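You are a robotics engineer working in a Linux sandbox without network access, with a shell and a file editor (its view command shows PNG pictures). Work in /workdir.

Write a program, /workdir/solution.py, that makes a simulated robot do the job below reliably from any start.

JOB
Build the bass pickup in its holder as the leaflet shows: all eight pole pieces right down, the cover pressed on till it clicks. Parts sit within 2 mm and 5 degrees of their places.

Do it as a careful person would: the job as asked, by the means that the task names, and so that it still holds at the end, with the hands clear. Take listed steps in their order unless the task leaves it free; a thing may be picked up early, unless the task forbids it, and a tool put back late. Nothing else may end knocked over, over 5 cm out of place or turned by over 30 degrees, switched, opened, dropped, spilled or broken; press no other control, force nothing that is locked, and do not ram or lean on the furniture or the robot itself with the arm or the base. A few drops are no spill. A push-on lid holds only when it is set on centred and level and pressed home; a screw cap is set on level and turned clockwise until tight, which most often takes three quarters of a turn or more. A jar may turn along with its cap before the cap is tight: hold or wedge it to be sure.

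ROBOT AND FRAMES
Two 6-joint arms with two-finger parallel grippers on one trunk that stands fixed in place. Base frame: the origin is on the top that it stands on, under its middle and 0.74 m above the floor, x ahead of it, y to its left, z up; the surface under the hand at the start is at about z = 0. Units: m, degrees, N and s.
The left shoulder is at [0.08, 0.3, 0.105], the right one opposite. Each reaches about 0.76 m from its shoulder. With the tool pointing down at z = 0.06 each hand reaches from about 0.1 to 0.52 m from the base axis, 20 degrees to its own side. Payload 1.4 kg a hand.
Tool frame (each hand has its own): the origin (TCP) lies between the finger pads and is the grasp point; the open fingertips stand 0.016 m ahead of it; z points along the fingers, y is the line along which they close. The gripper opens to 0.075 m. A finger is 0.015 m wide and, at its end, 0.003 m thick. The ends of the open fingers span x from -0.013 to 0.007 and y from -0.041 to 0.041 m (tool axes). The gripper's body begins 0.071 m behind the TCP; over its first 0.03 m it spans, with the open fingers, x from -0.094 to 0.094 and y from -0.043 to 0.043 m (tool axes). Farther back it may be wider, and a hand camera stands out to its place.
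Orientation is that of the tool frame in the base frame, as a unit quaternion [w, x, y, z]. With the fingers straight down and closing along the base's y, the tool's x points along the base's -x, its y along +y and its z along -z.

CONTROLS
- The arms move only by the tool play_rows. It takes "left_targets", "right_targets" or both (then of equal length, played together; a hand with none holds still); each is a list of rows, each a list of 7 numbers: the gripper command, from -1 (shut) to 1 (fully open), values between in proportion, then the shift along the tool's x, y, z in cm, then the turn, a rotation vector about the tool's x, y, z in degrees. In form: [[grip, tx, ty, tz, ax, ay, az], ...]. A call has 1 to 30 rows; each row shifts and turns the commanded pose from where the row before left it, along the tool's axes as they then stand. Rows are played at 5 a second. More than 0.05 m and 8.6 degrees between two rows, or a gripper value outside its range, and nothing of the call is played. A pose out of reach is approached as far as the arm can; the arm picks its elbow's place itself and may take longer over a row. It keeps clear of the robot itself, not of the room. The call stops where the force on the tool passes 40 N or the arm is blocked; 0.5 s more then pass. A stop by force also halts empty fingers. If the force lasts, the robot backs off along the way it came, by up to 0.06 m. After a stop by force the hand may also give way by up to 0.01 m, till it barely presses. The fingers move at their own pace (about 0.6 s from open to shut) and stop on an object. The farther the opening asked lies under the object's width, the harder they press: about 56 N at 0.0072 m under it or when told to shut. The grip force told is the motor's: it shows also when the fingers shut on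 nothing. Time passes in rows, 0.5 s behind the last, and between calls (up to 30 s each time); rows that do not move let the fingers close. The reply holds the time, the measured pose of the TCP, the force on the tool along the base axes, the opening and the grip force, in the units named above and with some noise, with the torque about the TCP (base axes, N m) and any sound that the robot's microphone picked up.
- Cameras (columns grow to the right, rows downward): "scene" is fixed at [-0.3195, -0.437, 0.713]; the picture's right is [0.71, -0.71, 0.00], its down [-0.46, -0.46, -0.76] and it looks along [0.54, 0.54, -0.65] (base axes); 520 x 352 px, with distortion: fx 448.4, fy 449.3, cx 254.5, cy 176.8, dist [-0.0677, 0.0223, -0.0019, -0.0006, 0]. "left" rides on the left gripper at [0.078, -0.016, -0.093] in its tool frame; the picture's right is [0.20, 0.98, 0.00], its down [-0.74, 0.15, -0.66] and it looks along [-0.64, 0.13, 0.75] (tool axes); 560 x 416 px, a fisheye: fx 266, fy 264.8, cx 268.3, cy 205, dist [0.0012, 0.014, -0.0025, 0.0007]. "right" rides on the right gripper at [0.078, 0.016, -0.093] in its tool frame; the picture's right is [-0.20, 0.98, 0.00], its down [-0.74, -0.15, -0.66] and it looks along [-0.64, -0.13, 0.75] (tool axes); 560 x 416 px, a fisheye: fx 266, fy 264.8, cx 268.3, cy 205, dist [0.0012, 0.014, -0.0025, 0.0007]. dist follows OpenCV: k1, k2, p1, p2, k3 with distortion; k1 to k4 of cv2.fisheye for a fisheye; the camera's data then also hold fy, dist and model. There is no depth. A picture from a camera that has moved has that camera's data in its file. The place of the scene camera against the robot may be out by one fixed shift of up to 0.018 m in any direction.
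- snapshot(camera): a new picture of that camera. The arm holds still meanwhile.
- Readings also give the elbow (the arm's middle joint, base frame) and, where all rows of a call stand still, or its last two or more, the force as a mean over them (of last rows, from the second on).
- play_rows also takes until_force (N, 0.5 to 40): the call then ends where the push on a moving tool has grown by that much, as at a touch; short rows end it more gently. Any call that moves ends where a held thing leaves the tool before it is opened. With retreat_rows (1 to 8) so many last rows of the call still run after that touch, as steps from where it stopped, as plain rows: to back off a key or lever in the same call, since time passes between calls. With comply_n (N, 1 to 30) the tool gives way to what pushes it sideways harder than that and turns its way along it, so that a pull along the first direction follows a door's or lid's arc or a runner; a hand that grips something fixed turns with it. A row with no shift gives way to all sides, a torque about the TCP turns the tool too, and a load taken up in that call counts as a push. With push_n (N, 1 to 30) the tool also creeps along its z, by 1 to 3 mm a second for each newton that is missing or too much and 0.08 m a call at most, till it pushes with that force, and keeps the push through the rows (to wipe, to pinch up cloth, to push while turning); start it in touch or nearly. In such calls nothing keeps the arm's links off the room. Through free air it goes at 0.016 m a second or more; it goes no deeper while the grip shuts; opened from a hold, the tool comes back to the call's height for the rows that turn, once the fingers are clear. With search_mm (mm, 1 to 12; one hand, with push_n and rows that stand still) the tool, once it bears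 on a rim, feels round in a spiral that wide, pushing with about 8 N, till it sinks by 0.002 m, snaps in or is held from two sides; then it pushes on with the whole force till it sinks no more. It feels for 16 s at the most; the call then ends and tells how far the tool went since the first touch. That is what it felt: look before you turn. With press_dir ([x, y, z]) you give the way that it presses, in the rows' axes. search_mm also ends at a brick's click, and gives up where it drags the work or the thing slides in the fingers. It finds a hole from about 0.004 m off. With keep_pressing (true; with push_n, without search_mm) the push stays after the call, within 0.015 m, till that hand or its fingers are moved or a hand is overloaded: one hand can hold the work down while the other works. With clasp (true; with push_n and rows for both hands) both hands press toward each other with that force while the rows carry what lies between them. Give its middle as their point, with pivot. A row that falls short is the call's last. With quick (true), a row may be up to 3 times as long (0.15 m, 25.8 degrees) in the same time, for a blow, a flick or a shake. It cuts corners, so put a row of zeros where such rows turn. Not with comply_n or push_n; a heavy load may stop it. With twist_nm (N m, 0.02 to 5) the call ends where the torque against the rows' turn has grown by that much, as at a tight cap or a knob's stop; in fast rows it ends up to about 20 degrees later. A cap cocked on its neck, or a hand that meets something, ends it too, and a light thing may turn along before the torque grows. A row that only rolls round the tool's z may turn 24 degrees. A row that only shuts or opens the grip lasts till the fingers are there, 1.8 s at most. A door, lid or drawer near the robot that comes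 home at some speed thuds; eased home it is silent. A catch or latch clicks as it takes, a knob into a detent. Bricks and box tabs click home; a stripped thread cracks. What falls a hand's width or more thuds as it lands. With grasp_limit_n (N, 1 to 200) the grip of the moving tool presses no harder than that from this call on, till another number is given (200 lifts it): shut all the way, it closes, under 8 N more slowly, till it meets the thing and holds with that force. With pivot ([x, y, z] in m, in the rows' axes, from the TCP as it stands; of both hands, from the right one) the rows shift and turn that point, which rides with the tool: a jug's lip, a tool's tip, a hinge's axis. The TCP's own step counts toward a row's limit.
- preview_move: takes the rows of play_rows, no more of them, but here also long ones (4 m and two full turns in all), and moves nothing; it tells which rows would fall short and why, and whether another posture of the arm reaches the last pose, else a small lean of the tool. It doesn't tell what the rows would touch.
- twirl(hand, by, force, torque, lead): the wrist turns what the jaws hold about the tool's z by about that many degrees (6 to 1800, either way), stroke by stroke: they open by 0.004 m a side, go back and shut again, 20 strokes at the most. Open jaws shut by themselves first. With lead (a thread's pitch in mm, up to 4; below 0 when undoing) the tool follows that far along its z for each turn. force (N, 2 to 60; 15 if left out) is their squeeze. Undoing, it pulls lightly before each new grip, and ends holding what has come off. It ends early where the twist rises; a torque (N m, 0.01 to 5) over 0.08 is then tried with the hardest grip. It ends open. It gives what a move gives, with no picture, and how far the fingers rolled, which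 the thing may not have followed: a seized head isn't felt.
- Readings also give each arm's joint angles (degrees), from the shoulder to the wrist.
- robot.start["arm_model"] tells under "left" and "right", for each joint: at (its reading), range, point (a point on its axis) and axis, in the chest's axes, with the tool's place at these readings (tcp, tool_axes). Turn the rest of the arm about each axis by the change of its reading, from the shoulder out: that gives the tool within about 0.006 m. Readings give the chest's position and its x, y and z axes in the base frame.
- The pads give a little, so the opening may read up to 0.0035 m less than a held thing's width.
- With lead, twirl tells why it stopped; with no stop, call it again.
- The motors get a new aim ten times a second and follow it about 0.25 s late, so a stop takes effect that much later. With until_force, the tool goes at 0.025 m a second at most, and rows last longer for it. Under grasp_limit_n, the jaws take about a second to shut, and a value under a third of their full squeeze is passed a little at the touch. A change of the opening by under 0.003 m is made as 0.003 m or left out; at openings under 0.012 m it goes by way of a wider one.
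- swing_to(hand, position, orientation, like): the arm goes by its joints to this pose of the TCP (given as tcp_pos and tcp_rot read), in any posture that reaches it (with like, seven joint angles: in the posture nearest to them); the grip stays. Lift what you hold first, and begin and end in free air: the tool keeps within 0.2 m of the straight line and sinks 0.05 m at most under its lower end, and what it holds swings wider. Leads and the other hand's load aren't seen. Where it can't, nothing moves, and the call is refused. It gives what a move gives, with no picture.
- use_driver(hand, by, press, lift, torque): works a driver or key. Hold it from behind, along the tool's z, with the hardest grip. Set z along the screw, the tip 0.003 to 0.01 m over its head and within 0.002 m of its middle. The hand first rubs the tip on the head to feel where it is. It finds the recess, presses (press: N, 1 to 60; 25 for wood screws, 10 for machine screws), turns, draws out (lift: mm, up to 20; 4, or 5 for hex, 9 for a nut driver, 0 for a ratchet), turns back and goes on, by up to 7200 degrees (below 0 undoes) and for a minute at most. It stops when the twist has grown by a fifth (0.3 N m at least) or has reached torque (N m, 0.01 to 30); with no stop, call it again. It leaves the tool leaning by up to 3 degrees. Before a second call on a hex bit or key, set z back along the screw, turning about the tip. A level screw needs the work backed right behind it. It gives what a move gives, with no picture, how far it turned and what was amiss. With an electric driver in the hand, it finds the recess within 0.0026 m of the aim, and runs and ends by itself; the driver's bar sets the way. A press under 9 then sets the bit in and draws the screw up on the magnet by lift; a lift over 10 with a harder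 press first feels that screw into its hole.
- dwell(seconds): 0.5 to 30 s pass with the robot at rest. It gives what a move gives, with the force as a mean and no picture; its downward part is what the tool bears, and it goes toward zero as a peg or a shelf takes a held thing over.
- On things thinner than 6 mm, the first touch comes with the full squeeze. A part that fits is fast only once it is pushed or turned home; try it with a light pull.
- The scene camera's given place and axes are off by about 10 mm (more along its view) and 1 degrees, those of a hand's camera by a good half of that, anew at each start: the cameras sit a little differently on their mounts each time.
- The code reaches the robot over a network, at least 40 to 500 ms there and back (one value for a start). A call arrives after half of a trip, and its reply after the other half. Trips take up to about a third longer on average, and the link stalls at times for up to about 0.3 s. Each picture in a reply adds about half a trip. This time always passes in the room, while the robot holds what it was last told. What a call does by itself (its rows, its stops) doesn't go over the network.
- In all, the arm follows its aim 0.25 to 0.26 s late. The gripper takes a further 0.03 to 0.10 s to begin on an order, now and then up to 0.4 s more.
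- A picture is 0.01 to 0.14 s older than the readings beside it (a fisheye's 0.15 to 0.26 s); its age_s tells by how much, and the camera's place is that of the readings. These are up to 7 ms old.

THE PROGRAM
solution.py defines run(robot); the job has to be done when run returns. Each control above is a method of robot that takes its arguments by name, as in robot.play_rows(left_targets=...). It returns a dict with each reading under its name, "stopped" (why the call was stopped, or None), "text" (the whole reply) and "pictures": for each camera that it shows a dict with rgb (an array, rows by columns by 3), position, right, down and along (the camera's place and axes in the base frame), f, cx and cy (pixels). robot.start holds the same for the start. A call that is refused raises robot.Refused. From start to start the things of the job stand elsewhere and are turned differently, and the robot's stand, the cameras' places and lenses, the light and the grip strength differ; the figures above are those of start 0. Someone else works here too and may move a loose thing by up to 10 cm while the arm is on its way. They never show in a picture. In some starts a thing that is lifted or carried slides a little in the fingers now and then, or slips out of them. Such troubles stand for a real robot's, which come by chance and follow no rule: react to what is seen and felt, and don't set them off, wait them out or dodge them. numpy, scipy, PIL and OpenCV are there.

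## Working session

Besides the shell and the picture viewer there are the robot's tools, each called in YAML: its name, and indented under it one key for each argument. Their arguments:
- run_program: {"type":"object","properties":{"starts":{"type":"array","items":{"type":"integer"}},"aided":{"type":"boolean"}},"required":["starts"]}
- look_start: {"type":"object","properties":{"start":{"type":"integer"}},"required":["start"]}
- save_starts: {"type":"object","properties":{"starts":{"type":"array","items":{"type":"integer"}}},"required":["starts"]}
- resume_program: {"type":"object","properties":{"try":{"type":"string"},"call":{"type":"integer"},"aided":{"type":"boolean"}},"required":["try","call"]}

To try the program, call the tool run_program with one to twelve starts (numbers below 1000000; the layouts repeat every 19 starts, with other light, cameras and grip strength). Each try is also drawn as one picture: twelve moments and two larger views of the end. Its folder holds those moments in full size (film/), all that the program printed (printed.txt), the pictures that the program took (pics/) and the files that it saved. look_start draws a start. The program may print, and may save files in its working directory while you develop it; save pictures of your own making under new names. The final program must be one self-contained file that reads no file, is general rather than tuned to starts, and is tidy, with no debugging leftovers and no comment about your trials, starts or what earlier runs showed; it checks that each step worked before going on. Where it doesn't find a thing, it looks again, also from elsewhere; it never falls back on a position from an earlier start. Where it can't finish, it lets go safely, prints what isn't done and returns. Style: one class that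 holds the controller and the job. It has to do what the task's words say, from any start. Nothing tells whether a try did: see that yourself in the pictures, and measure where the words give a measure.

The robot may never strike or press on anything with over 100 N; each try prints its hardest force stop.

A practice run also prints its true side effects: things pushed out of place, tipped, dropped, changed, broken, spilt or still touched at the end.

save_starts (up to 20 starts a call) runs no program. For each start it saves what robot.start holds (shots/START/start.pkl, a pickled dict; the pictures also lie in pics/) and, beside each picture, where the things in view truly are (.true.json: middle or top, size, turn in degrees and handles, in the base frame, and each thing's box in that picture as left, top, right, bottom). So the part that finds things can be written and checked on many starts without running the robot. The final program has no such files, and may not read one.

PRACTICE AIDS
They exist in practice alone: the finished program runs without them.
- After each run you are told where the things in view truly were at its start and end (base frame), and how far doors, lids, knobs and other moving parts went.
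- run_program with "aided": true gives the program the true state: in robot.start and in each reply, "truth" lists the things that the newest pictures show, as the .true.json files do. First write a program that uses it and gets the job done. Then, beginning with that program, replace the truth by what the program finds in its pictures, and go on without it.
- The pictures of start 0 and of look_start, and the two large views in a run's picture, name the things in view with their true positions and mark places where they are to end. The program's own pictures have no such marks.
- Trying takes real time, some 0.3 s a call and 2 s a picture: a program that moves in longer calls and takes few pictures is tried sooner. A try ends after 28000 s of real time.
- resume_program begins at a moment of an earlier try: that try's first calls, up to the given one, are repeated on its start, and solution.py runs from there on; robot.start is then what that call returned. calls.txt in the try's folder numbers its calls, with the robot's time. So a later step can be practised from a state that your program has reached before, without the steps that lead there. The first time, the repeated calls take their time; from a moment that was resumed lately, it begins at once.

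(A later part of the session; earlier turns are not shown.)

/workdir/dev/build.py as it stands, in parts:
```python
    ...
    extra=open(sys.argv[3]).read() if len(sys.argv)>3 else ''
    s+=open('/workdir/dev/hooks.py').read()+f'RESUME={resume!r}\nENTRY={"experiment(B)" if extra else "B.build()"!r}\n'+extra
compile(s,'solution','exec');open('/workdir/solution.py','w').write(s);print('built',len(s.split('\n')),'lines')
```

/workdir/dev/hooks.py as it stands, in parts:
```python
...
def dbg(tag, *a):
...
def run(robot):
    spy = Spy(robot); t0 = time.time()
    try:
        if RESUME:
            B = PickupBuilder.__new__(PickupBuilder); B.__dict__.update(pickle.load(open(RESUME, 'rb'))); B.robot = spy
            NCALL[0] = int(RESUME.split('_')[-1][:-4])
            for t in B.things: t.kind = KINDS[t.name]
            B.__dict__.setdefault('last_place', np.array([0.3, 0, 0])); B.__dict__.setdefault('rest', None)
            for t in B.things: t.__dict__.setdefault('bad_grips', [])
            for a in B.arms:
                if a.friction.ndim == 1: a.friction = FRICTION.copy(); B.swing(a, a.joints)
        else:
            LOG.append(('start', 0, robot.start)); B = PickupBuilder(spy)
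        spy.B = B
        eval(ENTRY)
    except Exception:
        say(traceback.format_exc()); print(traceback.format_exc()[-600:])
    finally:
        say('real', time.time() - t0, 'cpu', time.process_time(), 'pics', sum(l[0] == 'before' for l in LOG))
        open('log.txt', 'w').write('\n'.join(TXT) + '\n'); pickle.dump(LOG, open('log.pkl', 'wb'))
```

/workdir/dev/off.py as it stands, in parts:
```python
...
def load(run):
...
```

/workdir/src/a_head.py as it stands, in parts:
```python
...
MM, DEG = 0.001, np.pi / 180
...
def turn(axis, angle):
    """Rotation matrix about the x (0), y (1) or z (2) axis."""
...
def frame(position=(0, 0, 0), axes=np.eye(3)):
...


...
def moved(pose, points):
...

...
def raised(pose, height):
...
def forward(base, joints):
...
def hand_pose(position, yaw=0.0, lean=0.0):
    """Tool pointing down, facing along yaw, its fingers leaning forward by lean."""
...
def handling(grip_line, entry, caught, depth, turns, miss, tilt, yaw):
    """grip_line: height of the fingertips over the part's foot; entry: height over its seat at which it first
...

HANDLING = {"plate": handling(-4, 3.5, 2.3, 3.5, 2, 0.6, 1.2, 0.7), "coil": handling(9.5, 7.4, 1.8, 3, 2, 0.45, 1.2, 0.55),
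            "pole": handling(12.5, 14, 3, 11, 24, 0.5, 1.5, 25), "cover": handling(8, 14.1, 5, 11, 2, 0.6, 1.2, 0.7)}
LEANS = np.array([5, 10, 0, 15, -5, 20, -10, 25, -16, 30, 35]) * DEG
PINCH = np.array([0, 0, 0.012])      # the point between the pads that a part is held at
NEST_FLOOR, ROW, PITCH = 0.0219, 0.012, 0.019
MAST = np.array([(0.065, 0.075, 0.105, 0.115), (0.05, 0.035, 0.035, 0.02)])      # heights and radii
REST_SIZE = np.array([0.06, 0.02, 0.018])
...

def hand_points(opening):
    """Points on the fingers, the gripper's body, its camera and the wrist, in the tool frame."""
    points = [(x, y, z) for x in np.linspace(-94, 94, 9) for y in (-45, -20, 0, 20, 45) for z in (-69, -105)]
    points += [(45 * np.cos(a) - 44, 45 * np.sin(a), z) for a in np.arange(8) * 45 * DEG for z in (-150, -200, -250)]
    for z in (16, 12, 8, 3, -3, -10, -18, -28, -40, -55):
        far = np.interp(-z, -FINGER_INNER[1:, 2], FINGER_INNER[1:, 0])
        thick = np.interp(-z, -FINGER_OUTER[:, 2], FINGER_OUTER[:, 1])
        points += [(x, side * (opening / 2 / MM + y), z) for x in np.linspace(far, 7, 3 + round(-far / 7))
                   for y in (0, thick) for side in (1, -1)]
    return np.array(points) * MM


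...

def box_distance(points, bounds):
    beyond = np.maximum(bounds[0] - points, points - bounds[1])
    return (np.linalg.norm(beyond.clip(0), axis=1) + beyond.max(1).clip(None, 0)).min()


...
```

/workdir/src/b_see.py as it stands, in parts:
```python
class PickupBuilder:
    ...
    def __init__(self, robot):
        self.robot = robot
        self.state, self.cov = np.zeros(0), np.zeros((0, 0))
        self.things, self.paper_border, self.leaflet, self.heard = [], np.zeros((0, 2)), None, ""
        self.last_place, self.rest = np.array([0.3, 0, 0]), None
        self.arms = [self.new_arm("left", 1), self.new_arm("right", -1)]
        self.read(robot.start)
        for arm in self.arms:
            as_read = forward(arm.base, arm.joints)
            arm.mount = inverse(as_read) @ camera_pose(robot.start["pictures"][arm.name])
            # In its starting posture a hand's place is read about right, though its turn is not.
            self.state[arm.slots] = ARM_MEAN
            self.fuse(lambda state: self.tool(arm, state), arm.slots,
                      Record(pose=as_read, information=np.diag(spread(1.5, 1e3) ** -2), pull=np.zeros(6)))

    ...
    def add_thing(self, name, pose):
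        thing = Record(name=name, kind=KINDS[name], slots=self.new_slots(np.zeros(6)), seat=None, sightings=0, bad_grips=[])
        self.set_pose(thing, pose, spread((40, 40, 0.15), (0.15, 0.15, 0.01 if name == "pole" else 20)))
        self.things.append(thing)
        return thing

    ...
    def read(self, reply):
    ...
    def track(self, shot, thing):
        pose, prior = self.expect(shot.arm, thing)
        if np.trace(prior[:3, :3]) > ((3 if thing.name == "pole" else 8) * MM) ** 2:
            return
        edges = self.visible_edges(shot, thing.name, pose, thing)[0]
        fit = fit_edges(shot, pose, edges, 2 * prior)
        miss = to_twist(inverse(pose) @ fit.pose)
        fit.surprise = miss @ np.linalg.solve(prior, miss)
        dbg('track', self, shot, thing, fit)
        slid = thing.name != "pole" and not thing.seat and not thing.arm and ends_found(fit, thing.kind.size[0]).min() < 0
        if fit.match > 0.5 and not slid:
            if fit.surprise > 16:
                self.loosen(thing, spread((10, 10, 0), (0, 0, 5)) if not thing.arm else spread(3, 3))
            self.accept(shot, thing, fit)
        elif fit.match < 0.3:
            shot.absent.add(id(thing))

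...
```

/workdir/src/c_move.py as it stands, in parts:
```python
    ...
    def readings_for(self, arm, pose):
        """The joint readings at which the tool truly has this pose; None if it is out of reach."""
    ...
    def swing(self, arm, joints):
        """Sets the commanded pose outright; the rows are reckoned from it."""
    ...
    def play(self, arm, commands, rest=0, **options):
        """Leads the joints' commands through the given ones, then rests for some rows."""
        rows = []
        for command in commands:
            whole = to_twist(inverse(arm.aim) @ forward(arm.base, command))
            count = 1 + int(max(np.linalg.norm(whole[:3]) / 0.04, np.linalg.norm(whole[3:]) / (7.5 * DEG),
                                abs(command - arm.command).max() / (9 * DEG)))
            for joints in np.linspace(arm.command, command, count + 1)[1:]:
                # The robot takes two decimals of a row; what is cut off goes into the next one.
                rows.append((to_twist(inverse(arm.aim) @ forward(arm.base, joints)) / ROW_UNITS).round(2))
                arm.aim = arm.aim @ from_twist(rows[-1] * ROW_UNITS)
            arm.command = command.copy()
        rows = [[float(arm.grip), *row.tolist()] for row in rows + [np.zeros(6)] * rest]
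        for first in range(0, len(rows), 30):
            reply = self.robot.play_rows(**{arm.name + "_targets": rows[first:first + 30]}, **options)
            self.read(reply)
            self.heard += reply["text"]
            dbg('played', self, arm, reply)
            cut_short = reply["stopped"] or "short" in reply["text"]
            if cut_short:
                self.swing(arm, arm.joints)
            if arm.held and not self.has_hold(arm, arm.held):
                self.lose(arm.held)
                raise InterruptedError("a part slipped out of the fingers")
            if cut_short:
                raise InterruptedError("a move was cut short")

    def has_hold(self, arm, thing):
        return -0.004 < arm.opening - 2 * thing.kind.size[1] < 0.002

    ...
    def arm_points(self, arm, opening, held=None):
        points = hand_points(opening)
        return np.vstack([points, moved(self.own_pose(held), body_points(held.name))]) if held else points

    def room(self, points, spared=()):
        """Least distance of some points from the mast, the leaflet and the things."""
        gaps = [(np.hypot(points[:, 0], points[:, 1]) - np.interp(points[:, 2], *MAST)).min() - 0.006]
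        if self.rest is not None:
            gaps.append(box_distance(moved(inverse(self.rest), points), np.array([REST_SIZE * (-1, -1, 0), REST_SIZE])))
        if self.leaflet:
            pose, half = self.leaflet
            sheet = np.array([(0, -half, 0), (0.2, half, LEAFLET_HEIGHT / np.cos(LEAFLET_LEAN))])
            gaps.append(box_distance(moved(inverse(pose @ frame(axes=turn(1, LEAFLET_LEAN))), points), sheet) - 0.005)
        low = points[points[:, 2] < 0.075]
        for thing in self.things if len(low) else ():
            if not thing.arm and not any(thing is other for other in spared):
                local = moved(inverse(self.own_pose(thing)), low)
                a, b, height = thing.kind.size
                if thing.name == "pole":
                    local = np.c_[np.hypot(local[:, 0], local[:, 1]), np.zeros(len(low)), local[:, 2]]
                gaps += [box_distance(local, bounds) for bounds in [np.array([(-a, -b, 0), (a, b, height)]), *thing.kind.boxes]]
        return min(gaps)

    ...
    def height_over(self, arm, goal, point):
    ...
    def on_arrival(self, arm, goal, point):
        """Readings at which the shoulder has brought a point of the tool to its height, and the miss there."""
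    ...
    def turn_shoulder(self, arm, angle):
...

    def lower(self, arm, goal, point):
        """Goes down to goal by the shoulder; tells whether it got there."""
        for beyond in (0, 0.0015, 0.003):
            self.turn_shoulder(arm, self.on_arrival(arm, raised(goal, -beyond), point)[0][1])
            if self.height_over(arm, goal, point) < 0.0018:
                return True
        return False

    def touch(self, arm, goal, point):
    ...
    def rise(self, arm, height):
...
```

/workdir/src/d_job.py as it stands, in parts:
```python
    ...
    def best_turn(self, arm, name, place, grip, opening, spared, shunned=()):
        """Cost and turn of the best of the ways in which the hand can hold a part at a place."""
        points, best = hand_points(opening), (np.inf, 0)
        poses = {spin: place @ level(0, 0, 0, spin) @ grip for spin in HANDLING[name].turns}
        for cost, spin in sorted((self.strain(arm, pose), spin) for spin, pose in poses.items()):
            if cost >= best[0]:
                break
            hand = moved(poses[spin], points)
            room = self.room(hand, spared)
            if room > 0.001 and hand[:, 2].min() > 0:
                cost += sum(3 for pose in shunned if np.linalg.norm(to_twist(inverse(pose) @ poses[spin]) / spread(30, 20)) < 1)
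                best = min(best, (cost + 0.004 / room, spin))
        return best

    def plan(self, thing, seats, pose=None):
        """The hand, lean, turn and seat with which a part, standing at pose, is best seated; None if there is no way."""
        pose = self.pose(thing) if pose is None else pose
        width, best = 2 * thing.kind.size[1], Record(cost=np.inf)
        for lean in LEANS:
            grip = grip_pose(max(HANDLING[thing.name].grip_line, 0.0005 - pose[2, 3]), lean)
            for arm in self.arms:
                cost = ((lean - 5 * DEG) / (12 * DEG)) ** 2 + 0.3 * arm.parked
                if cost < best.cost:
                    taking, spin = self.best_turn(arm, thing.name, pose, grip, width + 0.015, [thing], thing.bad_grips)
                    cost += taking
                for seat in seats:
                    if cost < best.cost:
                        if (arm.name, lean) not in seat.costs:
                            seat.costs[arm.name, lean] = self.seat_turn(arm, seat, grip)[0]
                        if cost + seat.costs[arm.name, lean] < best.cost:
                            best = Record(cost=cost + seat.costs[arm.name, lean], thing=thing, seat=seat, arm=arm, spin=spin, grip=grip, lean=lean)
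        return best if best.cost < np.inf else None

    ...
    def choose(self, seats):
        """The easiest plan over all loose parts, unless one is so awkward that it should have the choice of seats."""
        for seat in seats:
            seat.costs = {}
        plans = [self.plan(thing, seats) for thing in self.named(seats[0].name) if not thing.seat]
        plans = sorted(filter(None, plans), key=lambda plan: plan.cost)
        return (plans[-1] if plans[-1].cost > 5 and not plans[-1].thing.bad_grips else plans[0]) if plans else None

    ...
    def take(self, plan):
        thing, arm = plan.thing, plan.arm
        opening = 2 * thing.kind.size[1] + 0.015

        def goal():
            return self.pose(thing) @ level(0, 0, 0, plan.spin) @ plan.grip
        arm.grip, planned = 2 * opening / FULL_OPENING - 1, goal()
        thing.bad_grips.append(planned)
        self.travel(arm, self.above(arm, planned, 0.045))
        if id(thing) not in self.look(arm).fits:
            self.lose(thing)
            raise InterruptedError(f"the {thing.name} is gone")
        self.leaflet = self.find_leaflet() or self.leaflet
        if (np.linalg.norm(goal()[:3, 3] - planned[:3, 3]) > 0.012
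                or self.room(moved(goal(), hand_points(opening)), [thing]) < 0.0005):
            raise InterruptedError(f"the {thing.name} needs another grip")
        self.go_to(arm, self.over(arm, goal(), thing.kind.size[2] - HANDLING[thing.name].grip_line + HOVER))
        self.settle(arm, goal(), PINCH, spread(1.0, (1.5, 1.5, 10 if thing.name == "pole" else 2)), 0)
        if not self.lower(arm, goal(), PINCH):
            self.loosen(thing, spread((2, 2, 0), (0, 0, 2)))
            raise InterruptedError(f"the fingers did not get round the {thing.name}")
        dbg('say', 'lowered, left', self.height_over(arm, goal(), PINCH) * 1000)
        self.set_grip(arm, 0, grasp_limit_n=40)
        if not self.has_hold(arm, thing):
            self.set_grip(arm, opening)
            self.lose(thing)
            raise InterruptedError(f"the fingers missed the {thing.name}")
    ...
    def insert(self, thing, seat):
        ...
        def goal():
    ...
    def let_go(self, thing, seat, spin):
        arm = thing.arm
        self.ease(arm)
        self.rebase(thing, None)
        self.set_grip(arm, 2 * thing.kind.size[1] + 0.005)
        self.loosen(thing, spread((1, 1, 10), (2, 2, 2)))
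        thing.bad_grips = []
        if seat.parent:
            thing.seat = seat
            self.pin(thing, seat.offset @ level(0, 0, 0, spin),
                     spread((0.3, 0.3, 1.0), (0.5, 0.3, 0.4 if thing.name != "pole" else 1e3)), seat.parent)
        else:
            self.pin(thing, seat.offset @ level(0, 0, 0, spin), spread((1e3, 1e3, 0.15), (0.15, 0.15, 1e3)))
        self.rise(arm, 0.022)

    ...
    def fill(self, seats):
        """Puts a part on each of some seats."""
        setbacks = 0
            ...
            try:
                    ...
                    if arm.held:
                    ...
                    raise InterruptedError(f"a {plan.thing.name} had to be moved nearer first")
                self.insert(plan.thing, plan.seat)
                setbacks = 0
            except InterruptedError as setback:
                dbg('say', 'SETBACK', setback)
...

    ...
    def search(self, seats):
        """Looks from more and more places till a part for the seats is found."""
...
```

```bash
cd /workdir; cat > tmp/prev.py <<'EOF'
exec(open('dev/off.py').read())
import re
out=pickle.load(open('runs/016_start1/prev.pkl','rb'))
pts=hand_points(0.025)
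rows=[]
for az,yaw,lean,roll,t in out:
    m=re.search(r"row 3 \(row 3: the arm would meet the robot's body; short by ([\d.]+)",t)
    if not m: continue
    r=0.04+float(m.group(1))
    u=np.array([np.cos(az*DEG),np.sin(az*DEG),0])
    P=hand_pose(u*r+(0,0,0.018),yaw*DEG,lean*DEG)@frame(axes=turn(0,roll*DEG))
    p=moved(P,pts); g=np.hypot(p[:,0],p[:,1])-np.interp(p[:,2],*MAST); k=g.argmin()
    rows.append((az,yaw,lean,roll,r,g[k],*pts[k],*p[k]))
    print(az,yaw,lean,roll,'r %.3f gap %.1f'%(r,g[k]*1000),'tool',pts[k]*1000,'at',p[k]*1000)
EOF
python3 tmp/prev.py
```

```text
-21 0 0 0 r 0.111 gap -24.0 tool [ 94.  45. -69.] at [ 9.63  5.22 87.  ]
-21 0 0 12 r 0.121 gap -13.8 tool [ 94.  20. -69.] at [18.96 -9.45 81.33]
-21 0 0 -12 r 0.086 gap -25.1 tool [ 70.5  45.  -69. ] at [ 9.79 -1.15 94.85]
-21 0 20 0 r 0.160 gap -10.6 tool [ 94.  45. -69.] at [ 37.44 -12.34  50.69]
-21 0 -16 0 r 0.072 gap -20.0 tool [ 94.  20. -69.] at [ -4.12  -5.8  110.24]
-21 30 0 0 r 0.078 gap -19.2 tool [ 47.  45. -69.] at [  9.62 -12.48  87.  ]
-21 30 0 12 r 0.083 gap -26.9 tool [ 47.  45. -69.] at [ 7.6  -2.7  76.14]
-21 30 0 -12 r 0.072 gap -8.7 tool [ 47.  45. -69.] at [ 11.68 -23.61  94.85]
-21 30 20 0 r 0.087 gap -21.3 tool [ 47.  45. -69.] at [  0.04 -26.09  66.76]
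-21 30 35 0 r 0.097 gap -19.5 tool [ 23.5  45.  -69. ] at [ 17.11 -25.2   61.04]
-21 30 -16 0 r 0.071 gap -24.0 tool [ 70.5  45.  -69. ] at [  1.57 -10.85 103.76]
-21 60 0 0 r 0.082 gap -0.7 tool [  7.    31.99 -40.  ] at [ 45.35 -19.45  58.  ]
-21 60 0 12 r 0.093 gap -3.5 tool [  7.   35.3 -55. ] at [ 43.52 -16.41  64.46]
-21 60 0 -12 r 0.075 gap 1.3 tool [  7.    31.99 -40.  ] at [ 46.62 -21.45  63.78]
-21 60 20 0 r 0.085 gap 2.0 tool [  0.8   31.99 -40.  ] at [ 44.43 -26.97  55.31]
-21 60 35 0 r 0.084 gap 1.0 tool [-11.59  31.99 -40.  ] at [ 43.99 -25.75  57.42]
-21 60 -16 0 r 0.081 gap 0.9 tool [  7.    31.99 -40.  ] at [50.06 -9.31 58.38]
-21 90 0 0 r 0.087 gap -0.8 tool [-30.19  31.99 -40.  ] at [49.23 -0.99 58.  ]
-21 90 0 12 r 0.097 gap -9.5 tool [ -44.   45. -200.] at [  4.96   9.24 204.27]
-21 90 0 -12 r 0.079 gap 0.8 tool [-30.19  31.99 -40.  ] at [50.78  1.88 63.78]
-21 90 20 0 r 0.083 gap -1.2 tool [-47.  45. -69.] at [32.49 -9.18 98.91]
-21 90 35 0 r 0.081 gap 0.6 tool [-37.78  27.03 -28.  ] at [ 48.59 -14.14  62.6 ]
-21 90 -16 0 r 0.087 gap -3.4 tool [-24.8  35.3 -55. ] at [45.92  7.82 64.03]
-21 120 0 0 r 0.121 gap -3.9 tool [-94.  45. -69.] at [26.99 15.54 87.  ]
-21 120 0 12 r 0.136 gap -5.4 tool [-94.  45. -69.] at [29.42  3.49 76.14]
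-21 120 0 -12 r 0.098 gap -5.9 tool [-54.98  31.99 -40.  ] at [44.1   1.01 63.78]
-21 120 20 0 r 0.101 gap 3.1 tool [-94.  45. -69.] at [ 22.95  -2.64 114.99]
-21 120 35 0 r 0.081 gap 1.0 tool [-44.17  27.03 -28.  ] at [ 42.15 -25.11  66.27]
-21 120 -16 0 r 0.145 gap -3.6 tool [-94.  45. -69.] at [41.71 20.26 58.42]
-21 150 0 0 r 0.131 gap 0.4 tool [-94.  20. -69.] at [ 30.89 -17.27  87.  ]
-21 150 0 12 r 0.131 gap 0.9 tool [-94.   0. -69.] at [ 33.72 -12.37  85.49]
-21 150 0 -12 r 0.131 gap 1.6 tool [-94.  45. -69.] at [ 26.06 -25.64  94.85]
-21 150 20 0 r 0.101 gap 15.3 tool [-94.  20. -69.] at [ 28.23 -21.15 114.99]
-21 150 35 0 r 0.073 gap 3.8 tool [-34.97  12.5  -18.  ] at [ 46.03 -27.82  52.81]
-21 150 -16 0 r 0.162 gap -0.7 tool [ -75.82   31.82 -250.  ] at [ 12.53 -14.72 237.42]
-21 180 0 0 r 0.134 gap -3.8 tool [-94. -45. -69.] at [31.1  -3.02 87.  ]
-21 180 0 12 r 0.126 gap -6.7 tool [-94. -45. -69.] at [ 23.63 -15.48  94.85]
-21 180 0 -12 r 0.136 gap -0.7 tool [-94. -45. -69.] at [32.97  9.62 76.14]
-21 180 20 0 r 0.099 gap 9.3 tool [-94. -45. -69.] at [ 27.69   9.52 114.99]
-21 180 -16 0 r 0.165 gap -3.2 tool [-94. -45. -69.] at [ 44.66 -14.13  58.42]
-60 0 0 0 r 0.081 gap -9.0 tool [ 47.  45. -69.] at [ -6.5  -25.15  87.  ]
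-60 0 0 12 r 0.089 gap -16.1 tool [ 47.  45. -69.] at [ -2.5  -18.71  76.14]
-60 0 20 0 r 0.090 gap -7.3 tool [ 47.  45. -69.] at [-22.76 -32.94  66.76]
-60 0 35 0 r 0.129 gap 17.0 tool [ 23.5  45.  -69. ] at [  5.67 -66.72  61.04]
-60 0 -16 0 r 0.075 gap -12.1 tool [ 70.5  45.  -69. ] at [-11.25 -19.95 103.76]
-60 30 0 0 r 0.082 gap 0.0 tool [  0.8   31.99 -40.  ] at [ 24.31 -43.71  58.  ]
-60 30 0 12 r 0.092 gap -4.9 tool [ -12.18   31.82 -250.  ] at [ 15.    -1.62 255.92]
-60 30 0 -12 r 0.073 gap 0.0 tool [  0.8   31.99 -40.  ] at [ 24.32 -43.72  63.78]
-60 30 20 0 r 0.080 gap -1.9 tool [-11.59  31.99 -40.  ] at [ 21.59 -42.97  59.55]
-60 30 -16 0 r 0.082 gap 0.2 tool [  7.    31.99 -40.  ] at [ 28.73 -41.16  58.38]
-60 60 0 0 r 0.096 gap 1.2 tool [-48.78  31.99 -40.  ] at [ 44.69 -24.9   58.  ]
-60 60 0 12 r 0.107 gap -9.9 tool [ -44.   45. -250.] at [ -7.63  -6.56 253.18]
-60 60 0 -12 r 0.087 gap 2.4 tool [-42.58  31.99 -40.  ] at [ 44.89 -26.98  63.78]
-60 60 -16 0 r 0.099 gap 0.5 tool [-37.52  35.3  -55.  ] at [ 44.54 -23.72  60.53]
-60 90 -16 0 r 0.157 gap -7.2 tool [-94.  45. -69.] at [ 33.5  -26.59  58.42]
-60 120 0 0 r 0.126 gap -3.0 tool [-94.   0. -69.] at [ 16.   -27.71  87.  ]
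-60 120 0 -12 r 0.126 gap -2.6 tool [-94.  20. -69.] at [ 11.48 -30.32  89.65]
-60 120 20 0 r 0.090 gap 5.3 tool [-94.   0. -69.] at [ 12.63 -21.88 114.99]
-60 120 -16 0 r 0.164 gap -10.5 tool [ -89.    0. -250.] at [  4.77  -8.26 233.78]
-60 150 0 0 r 0.138 gap 0.0 tool [-94. -45. -69.] at [ 10.09 -33.54  87.  ]
-60 150 0 -12 r 0.139 gap -6.4 tool [-94. -45. -69.] at [ 17.27 -22.83  76.14]
-60 150 20 0 r 0.103 gap 5.3 tool [-94. -45. -69.] at [ 17.94 -17.86 114.99]
-60 150 35 0 r 0.080 gap 2.8 tool [-44.17 -27.03 -28.  ] at [ 36.09 -35.81  66.27]
-60 180 0 0 r 0.122 gap 23.9 tool [-54.98 -31.99 -40.  ] at [  6.02 -73.66  58.  ]
-60 180 0 -12 r 0.154 gap 29.9 tool [ -44.  -45. -250.] at [ 33.   -37.37 253.18]
-60 180 20 0 r 0.087 gap -1.7 tool [-70.5 -45.  -69. ] at [  0.85 -30.34 106.95]
-60 180 -16 0 r 0.128 gap 19.7 tool [-70.5 -45.  -69. ] at [-22.79 -65.85  64.89]
10 0 0 0 r 0.078 gap -26.0 tool [ 70.5 -20.  -69. ] at [ 6.32 -6.46 87.  ]
10 0 0 12 r 0.064 gap -25.5 tool [ 70.5 -20.  -69. ] at [-7.47  5.9  89.65]
10 0 0 -12 r 0.111 gap -18.9 tool [ 94.   0. -69.] at [15.31  4.93 85.49]
10 0 20 0 r 0.133 gap -30.7 tool [ 94. -20. -69.] at [19.05  3.1  50.69]
10 0 35 0 r 0.169 gap -19.3 tool [  94.  -20. -105.] at [29.21  9.35 50.09]
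10 0 -16 0 r 0.061 gap -20.3 tool [ 70.5 -20.  -69. ] at [ 11.32  -9.41 103.76]
10 30 0 0 r 0.109 gap -23.6 tool [ 94.  45. -69.] at [ 3.44 10.9  87.  ]
10 30 0 12 r 0.121 gap -13.9 tool [ 94.  20. -69.] at [20.8   3.38 81.33]
10 30 0 -12 r 0.066 gap -23.9 tool [ 70.5  45.  -69. ] at [-10.89   1.91  94.85]
10 30 20 0 r 0.162 gap -8.4 tool [ 94.  45. -69.] at [40.1  11.14 50.69]
10 30 -16 0 r 0.070 gap -20.3 tool [ 94.  20. -69.] at [ -2.85  -6.19 110.24]
10 60 0 0 r 0.077 gap -20.8 tool [ 47.  45. -69.] at [13.36 -4.83 87.  ]
10 60 0 12 r 0.083 gap -26.8 tool [ 47.  45. -69.] at [ 7.7   2.89 76.14]
10 60 0 -12 r 0.073 gap -8.7 tool [ 47.  45. -69.] at [ 22.7  -13.19  94.85]
10 60 20 0 r 0.087 gap -22.7 tool [ 47.  45. -69.] at [ 12.82 -21.08  66.76]
10 60 35 0 r 0.097 gap -20.5 tool [ 23.5  45.  -69. ] at [ 27.14 -11.6   61.04]
10 90 0 0 r 0.082 gap -0.7 tool [  7.    31.99 -40.  ] at [48.76  7.24 58.  ]
10 90 0 12 r 0.093 gap -3.5 tool [  7.   35.3 -55. ] at [45.62  9.15 64.46]
10 90 0 -12 r 0.074 gap 0.2 tool [  7.    31.99 -40.  ] at [49.9   5.85 63.78]
10 90 20 0 r 0.085 gap 1.7 tool [  0.8   31.99 -40.  ] at [51.72  0.33 55.31]
10 90 35 0 r 0.086 gap 2.3 tool [  0.64  35.3  -55.  ] at [ 49.39 -17.14  62.69]
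10 90 -16 0 r 0.080 gap 0.2 tool [  7.    31.99 -40.  ] at [46.79 18.19 58.38]
10 120 0 0 r 0.089 gap 1.6 tool [-30.19  31.99 -40.  ] at [44.85 25.6  58.  ]
10 120 0 12 r 0.097 gap -8.1 tool [ -44.   45. -250.] at [ -9.61   6.95 253.18]
10 120 0 -12 r 0.080 gap 2.3 tool [-30.19  31.99 -40.  ] at [43.79 28.55 63.78]
10 120 20 0 r 0.084 gap -0.1 tool [-47.  45. -69.] at [33.47  9.9  98.91]
10 120 35 0 r 0.079 gap -1.3 tool [-37.78  27.03 -28.  ] at [46.95 13.1  62.6 ]
10 120 -16 0 r 0.089 gap -0.9 tool [-24.8  35.3 -55. ] at [37.58 31.58 64.03]
10 150 0 0 r 0.119 gap -3.4 tool [-94.  45. -69.] at [13.29 28.69 87.  ]
10 150 0 12 r 0.136 gap -4.2 tool [-94.  45. -69.] at [23.35 20.07 76.14]
10 150 0 -12 r 0.098 gap -5.2 tool [-54.98  31.99 -40.  ] at [37.41 24.61 63.78]
10 150 20 0 r 0.101 gap 3.6 tool [-94.  45. -69.] at [ 20.91  10.93 114.99]
10 150 35 0 r 0.081 gap 0.7 tool [-44.17  27.03 -28.  ] at [48.83  0.72 66.27]
10 150 -16 0 r 0.142 gap -3.7 tool [-94.  45. -69.] at [22.62 40.38 58.42]
10 180 0 0 r 0.131 gap 0.1 tool [-94.  20. -69.] at [35.01  2.75 87.  ]
10 180 0 12 r 0.131 gap 1.0 tool [-94.   0. -69.] at [35.01  8.4  85.49]
10 180 0 -12 r 0.131 gap 0.7 tool [-94.  45. -69.] at [35.01 -6.92 94.85]
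10 180 20 0 r 0.094 gap 8.1 tool [-94.  20. -69.] at [ 27.84  -3.68 114.99]
10 180 -16 0 r 0.162 gap -1.9 tool [ -75.82   31.82 -250.  ] at [ 17.75  -3.69 237.42]
```

```bash
cd /workdir; cat dev/show.py; python3 dev/show.py 015_start1 297,299 2 0,0,560,416
```

```text
# show.py run calls [scale] [box] [raw]
exec(open('/workdir/dev/off.py').read())
R=load(sys.argv[1]);ns=[int(a) for a in sys.argv[2].split(',')];sc=float(sys.argv[3]) if len(sys.argv)>3 else 1
box=[int(a) for a in sys.argv[4].split(',')] if len(sys.argv)>4 and sys.argv[4]!='-' else (0,0,560,416);ims=[]
for n in ns:
    B,s=redo(R,n)
    if 'raw' in sys.argv: B.things=[]
    im=zoom(overlay(B,s,sc,gamma=0.8),sc,box).copy();cv2.putText(im,str(n),(5,18),0,0.6,(255,255,0),2);ims.append(im)
grid(ims,max(1,min(len(ims),1700//ims[0].shape[1])),'/workdir/tmp/a.png');print('ok')
ok
```

View /workdir/tmp/a.png

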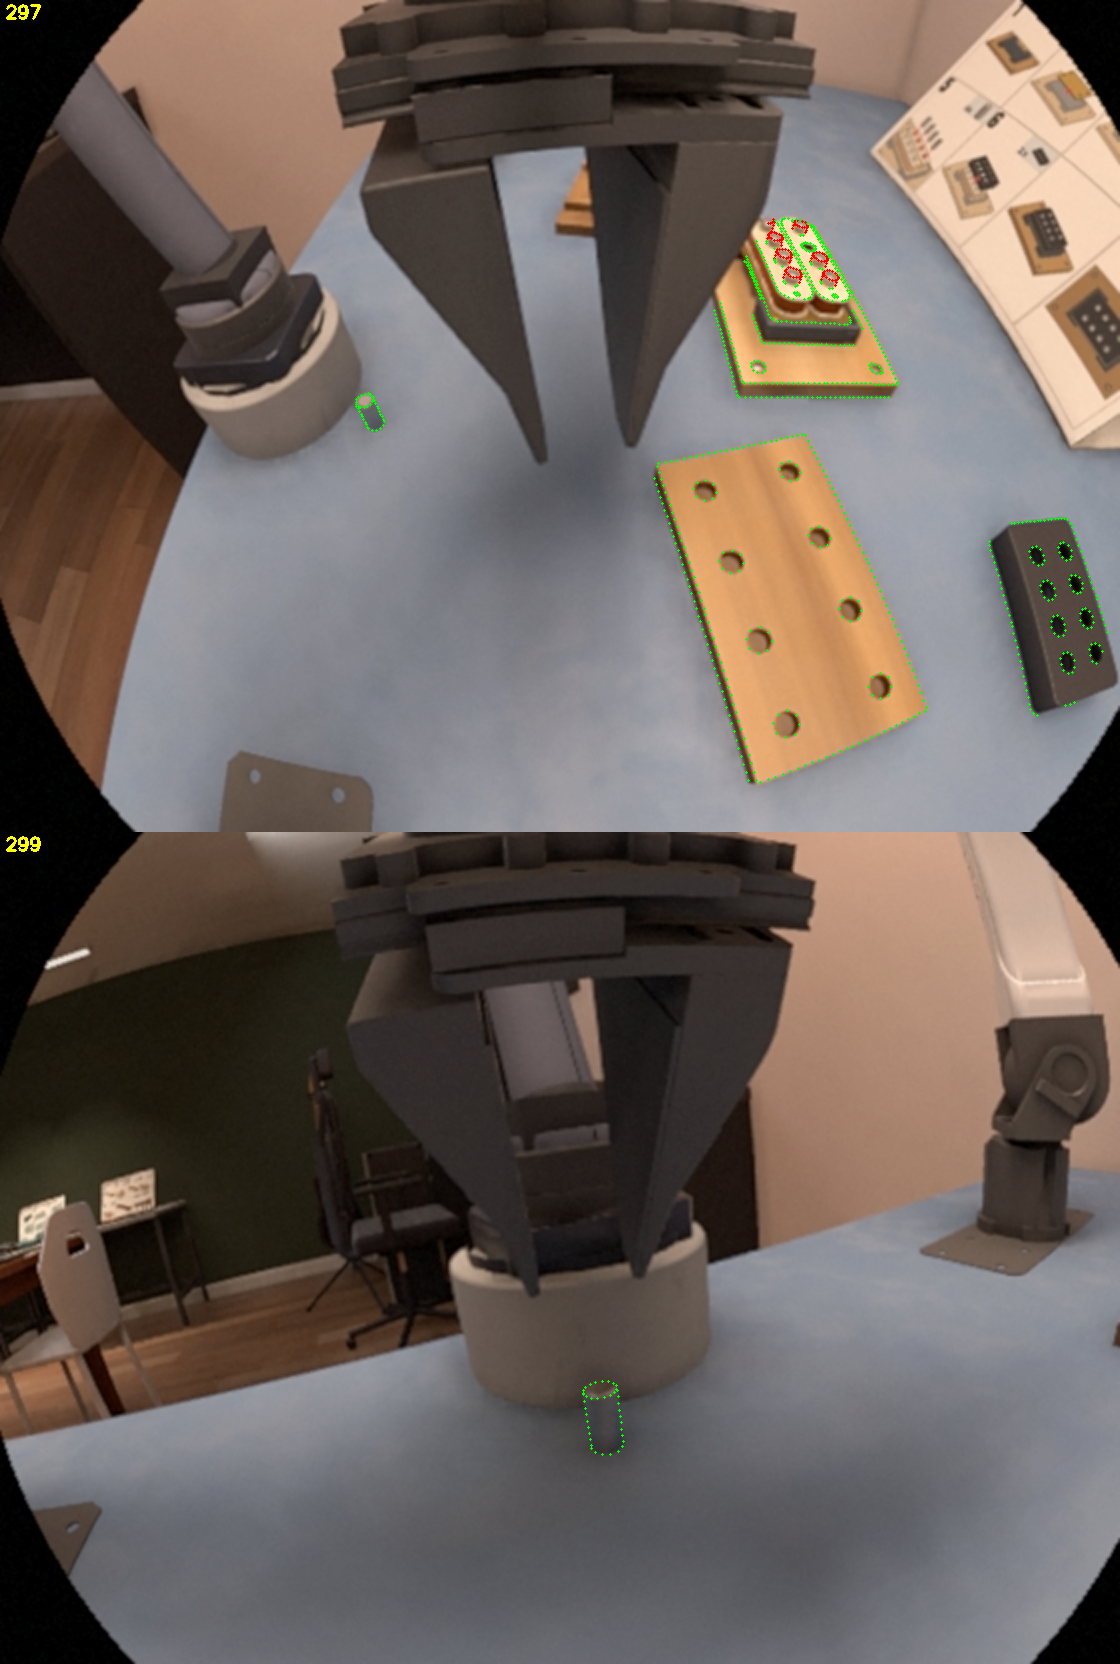

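```bash
cd /workdir; cat > tmp/prev2.py <<'EOF'
exec(open('dev/off.py').read())
import re,itertools
out=pickle.load(open('runs/016_start1/prev.pkl','rb'))
Ps=[]
for az,yaw,lean,roll,t in out:
    m=re.search(r"row 3 \(row 3: the arm would meet the robot's body; short by ([\d.]+)",t)
    if not m or (az==-60 and yaw==180): continue
    r=0.04+float(m.group(1))
    u=np.array([np.cos(az*DEG),np.sin(az*DEG),0])
    Ps.append((hand_pose(u*r+(0,0,0.018),yaw*DEG,lean*DEG)@frame(axes=turn(0,roll*DEG)),(az,yaw,lean,roll,r)))
base=hand_points(0.025)[90:]
def gaps(xm,yw,c0,c1,cy0,cy1,z0,z1,zb=-69):
    pts=[(x,y,z) for x in np.linspace(-94,xm,7) for y in (-yw,-20,0,20,yw) for z in (zb,-105)]
    pts+=[(x,y,z) for x in np.linspace(c0,c1,3) for y in np.linspace(cy0,cy1,3) for z in (z0,z1)]
    pts=np.vstack([np.array(pts)*MM,base]);g=[]
    for P,_ in Ps:
        p=moved(P,pts); g.append((np.hypot(p[:,0],p[:,1])-np.interp(p[:,2],*MAST)).min())
    return np.array(g)*1000
res=[]
for a in itertools.product((10,20,30),(40,45),(50,62),(88,96),(-4,2),(30,36),(-72,-80,-88),(-120,)):
    g=gaps(*a);res.append((np.mean(np.minimum(abs(g),10)),a))
res.sort();print(res[:8])
g=gaps(*res[0][1])
for (P,i),x in zip(Ps,g):
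    if abs(x)>4: print(i,round(x,1))
EOF
python3 tmp/prev2.py
```

```text
[(np.float64(3.7474321721376), (10, 40, 62, 88, 2, 30, -88, -120)), (np.float64(3.7995122989817185), (10, 40, 62, 88, 2, 30, -80, -120)), (np.float64(3.822478504198904), (10, 40, 50, 88, 2, 30, -88, -120)), (np.float64(3.8369165738496616), (10, 40, 62, 96, 2, 30, -88, -120)), (np.float64(3.846603680683122), (10, 40, 62, 88, -4, 30, -88, -120)), (np.float64(3.8511249154648928), (20, 40, 62, 88, 2, 30, -88, -120)), (np.float64(3.8677294992553706), (10, 40, 50, 88, 2, 30, -80, -120)), (np.float64(3.8809518529965614), (10, 40, 62, 88, 2, 36, -88, -120))]
(-21, 0, 0, 0, 0.11099999999999999) -15.1
(-21, 0, 0, 12, 0.121) -9.7
(-21, 0, 0, -12, 0.086) -6.6
(-21, 0, -16, 0, 0.07200000000000001) -11.9
(-21, 30, 0, 12, 0.08299999999999999) -15.5
(-21, 30, 35, 0, 0.097) -6.5
(-21, 90, 0, 12, 0.097) -9.5
(-21, 120, 0, -12, 0.098) -5.9
(-21, 120, 20, 0, 0.101) 7.3
(-21, 150, 20, 0, 0.101) 15.3
(-21, 180, 20, 0, 0.099) 8.0
(-60, 0, 35, 0, 0.129) 29.3
(-60, 30, 0, 12, 0.092) -4.9
(-60, 60, 0, 12, 0.10700000000000001) -9.9
(-60, 120, 20, 0, 0.09) 5.3
(-60, 120, -16, 0, 0.164) -10.5
(-60, 150, 0, -12, 0.139) -4.1
(-60, 150, 20, 0, 0.10300000000000001) 7.0
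(10, 0, 0, 0, 0.078) -17.8
(10, 0, 0, -12, 0.11099999999999999) -13.5
(10, 0, 20, 0, 0.133) -10.6
(10, 0, 35, 0, 0.169) -8.3
(10, 0, -16, 0, 0.061) -7.4
(10, 30, 0, 0, 0.10900000000000001) -17.3
(10, 30, 0, 12, 0.121) -8.5
(10, 30, 0, -12, 0.066) -15.5
(10, 30, -16, 0, 0.07) -11.9
(10, 60, 0, 12, 0.08299999999999999) -16.9
(10, 60, 35, 0, 0.097) -7.0
(10, 120, 0, 12, 0.097) -8.1
(10, 150, 0, -12, 0.098) -5.2
(10, 150, 20, 0, 0.101) 7.9
(10, 180, 20, 0, 0.094) 8.1
```

```bash
cd /workdir; python3 - <<'EOF'
import re
def sub(f,a,b,n=1):
    s=open(f).read(); assert s.count(a)>=1,(f,a); open(f,'w').write(s.replace(a,b) if n==0 else s.replace(a,b,n))
A,Bf,C,D='src/a_head.py','src/b_see.py','src/c_move.py','src/d_job.py'
sub(A,'''    points = [(x, y, z) for x in np.linspace(-94, 94, 9) for y in (-45, -20, 0, 20, 45) for z in (-69, -105)]
''','''    points = [(x, y, z) for x in np.linspace(-94, 20, 6) for y in (-44, -20, 0, 20, 44) for z in (-69, -105)]
    points += [(x, y - 16 * side, z) for x in (45, 70, 94) for y in (-16, 0, 16) for z in (-76, -115)]
''')
sub(A,'def hand_points(opening):','def hand_points(side, opening):')
sub(A,'''        points += [(x, side * (opening / 2 / MM + y), z) for x in np.linspace(far, 7, 3 + round(-far / 7))
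                   for y in (0, thick) for side in (1, -1)]''','''        points += [(x, mirror * (opening / 2 / MM + y), z) for x in np.linspace(far, 7, 3 + round(-far / 7))
                   for y in (0, thick) for mirror in (1, -1)]''')
sub(A,'(0.065, 0.075, 0.105, 0.115)','(0.065, 0.075, 0.125, 0.135)')
sub(A,'def box_distance(points, bounds):','''def mast_distance(points):
    return (np.hypot(points[:, 0], points[:, 1]) - np.interp(points[:, 2], *MAST)).min()


def box_distance(points, bounds):''')
sub(A,'LEANS = np.array([5, 10, 0, 15, -5, 20, -10, 25, -16, 30, 35]) * DEG','LEANS = np.array([5, 10, 0, 15, -5, 20, -10, 25, -16, 30, -22, 35, -28]) * DEG')
sub(A,'"coil": handling(9.5,','"coil": handling(10.5,')
sub(C,'points = hand_points(opening)','points = hand_points(arm.side, opening)')
sub(C,'gaps = [(np.hypot(points[:, 0], points[:, 1]) - np.interp(points[:, 2], *MAST)).min() - 0.006]','gaps = [mast_distance(points) - 0.003]')
sub(D,'points, best = hand_points(opening), (np.inf, 0)','points, best = hand_points(arm.side, opening), (np.inf, 0)')
sub(D,'''            room = self.room(hand, spared)
''','''            # The robot keeps clear of itself by its own readings.
            as_read = moved(forward(arm.base, self.readings_for(arm, poses[spin])), points)
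            room = min(self.room(hand, spared), mast_distance(as_read) - 0.008)
''')
sub(D,'hand_points(opening)), [thing])','hand_points(arm.side, opening)), [thing])')
sub(C,'''    def lower(self, arm, goal, point):
        """Goes down to goal by the shoulder; tells whether it got there."""
        for beyond in (0, 0.0015, 0.003):
            self.turn_shoulder(arm, self.on_arrival(arm, raised(goal, -beyond), point)[0][1])
            if self.height_over(arm, goal, point) < 0.0018:
                return True
        return False
''','''    def lower(self, arm, goal, point, tolerance):
        """Goes down to goal by the shoulder; tells whether it got there."""
        beyond = 0
        for attempt in range(6):
            before = self.height_over(arm, goal, point)
            self.turn_shoulder(arm, self.on_arrival(arm, raised(goal, -beyond), point)[0][1])
            height = self.height_over(arm, goal, point)
            dbg('say', '     lower', before * 1000, height * 1000)
            if abs(height) < tolerance + 0.00015 * attempt:
                return True
            beyond = beyond + 0.0012 if before - height < 0.0007 else 0
            if beyond > 0.003:
                break
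            if height < 0:
                self.rise(arm, 0.004 - height)
        return False
''')
sub(D,'if not self.lower(arm, goal(), PINCH):','if not self.lower(arm, goal(), PINCH, 0.001 if thing.name == "coil" else 0.0017):')
sub(C,'''            if cut_short:
                self.swing(arm, arm.joints)
''','''            if cut_short:
                self.regain(arm)
''')
sub(C,'''    def has_hold(self''','''    def regain(self, arm):
        """After a move that was cut short the commanded pose is unknown; backs off till it can be set anew."""
        for _ in range(4):
            try:
                return self.swing(arm, arm.joints)
            except self.robot.Refused:
                pose = forward(arm.base, arm.joints)
                away = np.r_[pose[:2, 3] / np.linalg.norm(pose[:2, 3]), 1] @ pose[:3, :3]
                self.read(self.robot.play_rows(**{arm.name + "_targets": [[float(arm.grip), *away.tolist(), 0, 0, 0]]}))
        raise RuntimeError(f"the {arm.name} arm is stuck")

    def has_hold(self''')
sub(Bf,'''        if fit.match > 0.5 and not slid:''','''        faint = thing.name == "pole" and not thing.seat      # steel hardly stands out from the table in the hand's shadow
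        if fit.match > (0.33 if faint and fit.surprise < 9 else 0.5) and not slid:''')
sub(Bf,'elif fit.match < 0.3:','elif fit.match < (0.2 if faint else 0.3):')
# bad grips kept by place
sub(Bf,', sightings=0, bad_grips=[])',', sightings=0)')
sub(Bf,'self.last_place, self.rest = np.array([0.3, 0, 0]), None','self.last_place, self.rest, self.failed_grips = np.array([0.3, 0, 0]), None, []')
sub(D,'[thing], thing.bad_grips)','[thing], self.failed_grips)')
sub(D,'plans[-1].cost > 5 and not plans[-1].thing.bad_grips','plans[-1].cost > 5 and not self.failed_grips')
sub(D,'thing.bad_grips.append(planned)','self.failed_grips.append(planned)')
sub(D,'        thing.bad_grips = []\n','')
sub(D,'''                self.insert(plan.thing, plan.seat)
''','''                self.insert(plan.thing, plan.seat)
                self.failed_grips.pop()
''')
sub('dev/hooks.py',"for t in B.things: t.__dict__.setdefault('bad_grips', [])","B.__dict__.setdefault('failed_grips', [])")
EOF
cat tmp/pl3.py
```

```text
exec(open('dev/off.py').read())
D=pickle.load(open('tmp/surveyed.pkl','rb'))
for st in range(int(sys.argv[1]),19,2):
    B=PickupBuilder.__new__(PickupBuilder);B.__dict__.update(D[st]);B.rest=None;H=B.named('holder')[0];txt='';t0=time.time()
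    for t in B.things: t.bad_grips=[];t.kind=KINDS[t.name]
    def fill(seats):
        global txt
        while seats:
            p=B.choose(seats)
            if not p:
                L=[t for t in B.named(seats[0].name) if not t.seat];r=B.relay(seats)
                txt+=' X(%s %s relay %s)'%(seats[0].name,[B.pose(t)[:2,3] for t in L],r and r.seat.offset[:2,3]);return
            txt+=' %s%d/%.0f'%(p.arm.name[0],round(p.lean/DEG),p.cost);t=p.thing
            if t.name=='plate': B.rest=level(*B.pose(t)[:2,3],0,yaw_of(B.pose(t)))
            B.set_pose(t,B.seat_pose(p.seat),spread(1,1));t.seat=p.seat;seats=[s for s in seats if s is not p.seat]
            for a in B.arms: a.parked=a is not p.arm
        txt+=' |'
    B.fill=fill;B.park=lambda a:0;B.build();print(st,'%.3f'%B.pose(H)[1,3],txt,'%.0fs'%(time.time()-t0),flush=True)
```

```bash
cd /workdir; sed -i 's/for t in B.things: t.bad_grips=\[\];t.kind=KINDS\[t.name\]/B.failed_grips=[]\n    for t in B.things: t.kind=KINDS[t.name]/' tmp/pl3.py; (python3 tmp/pl3.py 0 > tmp/p0.txt 2>&1 & python3 tmp/pl3.py 1 > tmp/p1.txt 2>&1; wait); cat tmp/p0.txt tmp/p1.txt | sort -n
```

```text
0 0.074  l5/2 | l5/1 l5/1 | l5/1 l5/1 l10/2 l10/2 | l10/2 r5/2 r5/2 r5/3 | r5/2 | 9s
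1 0.075  l5/1 | l5/1 l5/2 | l35/12 l5/1 r10/2 r10/3 | r5/2 l10/2 l10/3 r10/3 | r5/2 | 12s
2 0.025  l5/2 | l10/1 l5/2 | l5/1 r5/1 r10/2 r10/2 | r5/2 r10/2 r5/3 r10/3 | r5/2 | 8s
3 0.225  l0/2 | l5/1 l5/2 | l-16/6 l5/1 l5/1 l5/1 | l5/1 l5/2 l5/2 l5/2 | l5/3 | 8s
4 0.125  l5/1 | l5/1 l5/1 | l5/1 l5/1 l10/2 l10/3 | l10/2 l10/2 l10/3 r10/3 | l10/3 | 10s
5 0.124  l5/1 | l5/2 l0/2 | l5/1 l5/1 l10/2 l10/2 | l10/2 l10/2 l10/3 r10/3 | r15/4 | 10s
6 0.024  l5/1 | l5/1 l5/2 | r5/1 r5/1 r10/2 r10/2 | r5/2 r5/2 r5/2 r10/3 | r5/2 | 7s
7 0.024  l5/2 | l5/1 l5/2 | l5/1 r5/1 r10/2 r10/2 | r5/2 r10/2 r5/2 r5/3 | r5/2 | 8s
8 0.075  l5/1 | l5/1 l5/1 | l5/1 l5/1 l10/2 r10/2 | r5/2 r10/3 r10/3 l10/3 | r10/3 | 8s
9 0.025  l5/1 | l5/1 l5/2 | l5/1 r5/1 r10/2 r10/2 | r5/2 r10/2 r5/3 r10/3 | r10/3 | 7s
10 -0.026  l5/2 | r5/1 l5/2 | r5/1 r5/1 r10/2 r10/2 | r5/1 r5/2 r5/2 r5/2 | r5/2 | 6s
11 0.074  l5/1 | l5/1 l5/2 | l5/1 l5/1 l10/2 r10/2 | r5/2 r10/2 r10/3 l10/3 | r5/3 | 8s
12 0.075  l5/1 | l5/1 l5/1 | l5/1 l5/2 r10/2 r10/3 | r5/2 l10/3 l10/3 r10/3 | r5/3 | 10s
13 0.025  l5/1 | l5/1 l10/1 | l5/1 r5/2 r10/2 r10/2 | r5/2 r10/2 r5/3 X(pole [] relay None) r5/3 | 6s
14 0.125  l5/2 | l5/1 l5/1 | l5/6 l5/1 l5/2 r10/2 | l10/2 l10/2 l10/3 r10/3 | r15/3 | 10s
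15 0.025  l5/2 | l5/1 r10/2 | r5/1 r5/1 r10/2 r10/2 | r5/2 r5/2 r5/3 X(pole [] relay None) r5/2 | 6s
16 0.024  l5/1 | l5/1 l5/1 | l5/1 r5/1 r10/2 r10/2 | r5/2 r5/2 r10/3 r10/3 | r5/2 | 9s
17 0.123  l5/1 | l5/1 l5/1 | l5/1 l5/1 l5/2 l10/2 | l10/2 l10/2 l10/3 r10/3 | l10/3 | 7s
18 -0.075  r5/1 | r10/2 l10/2 | r5/1 r5/1 r10/2 r5/2 | r5/1 r5/2 r5/2 r5/2 | r5/2 | 6s
```

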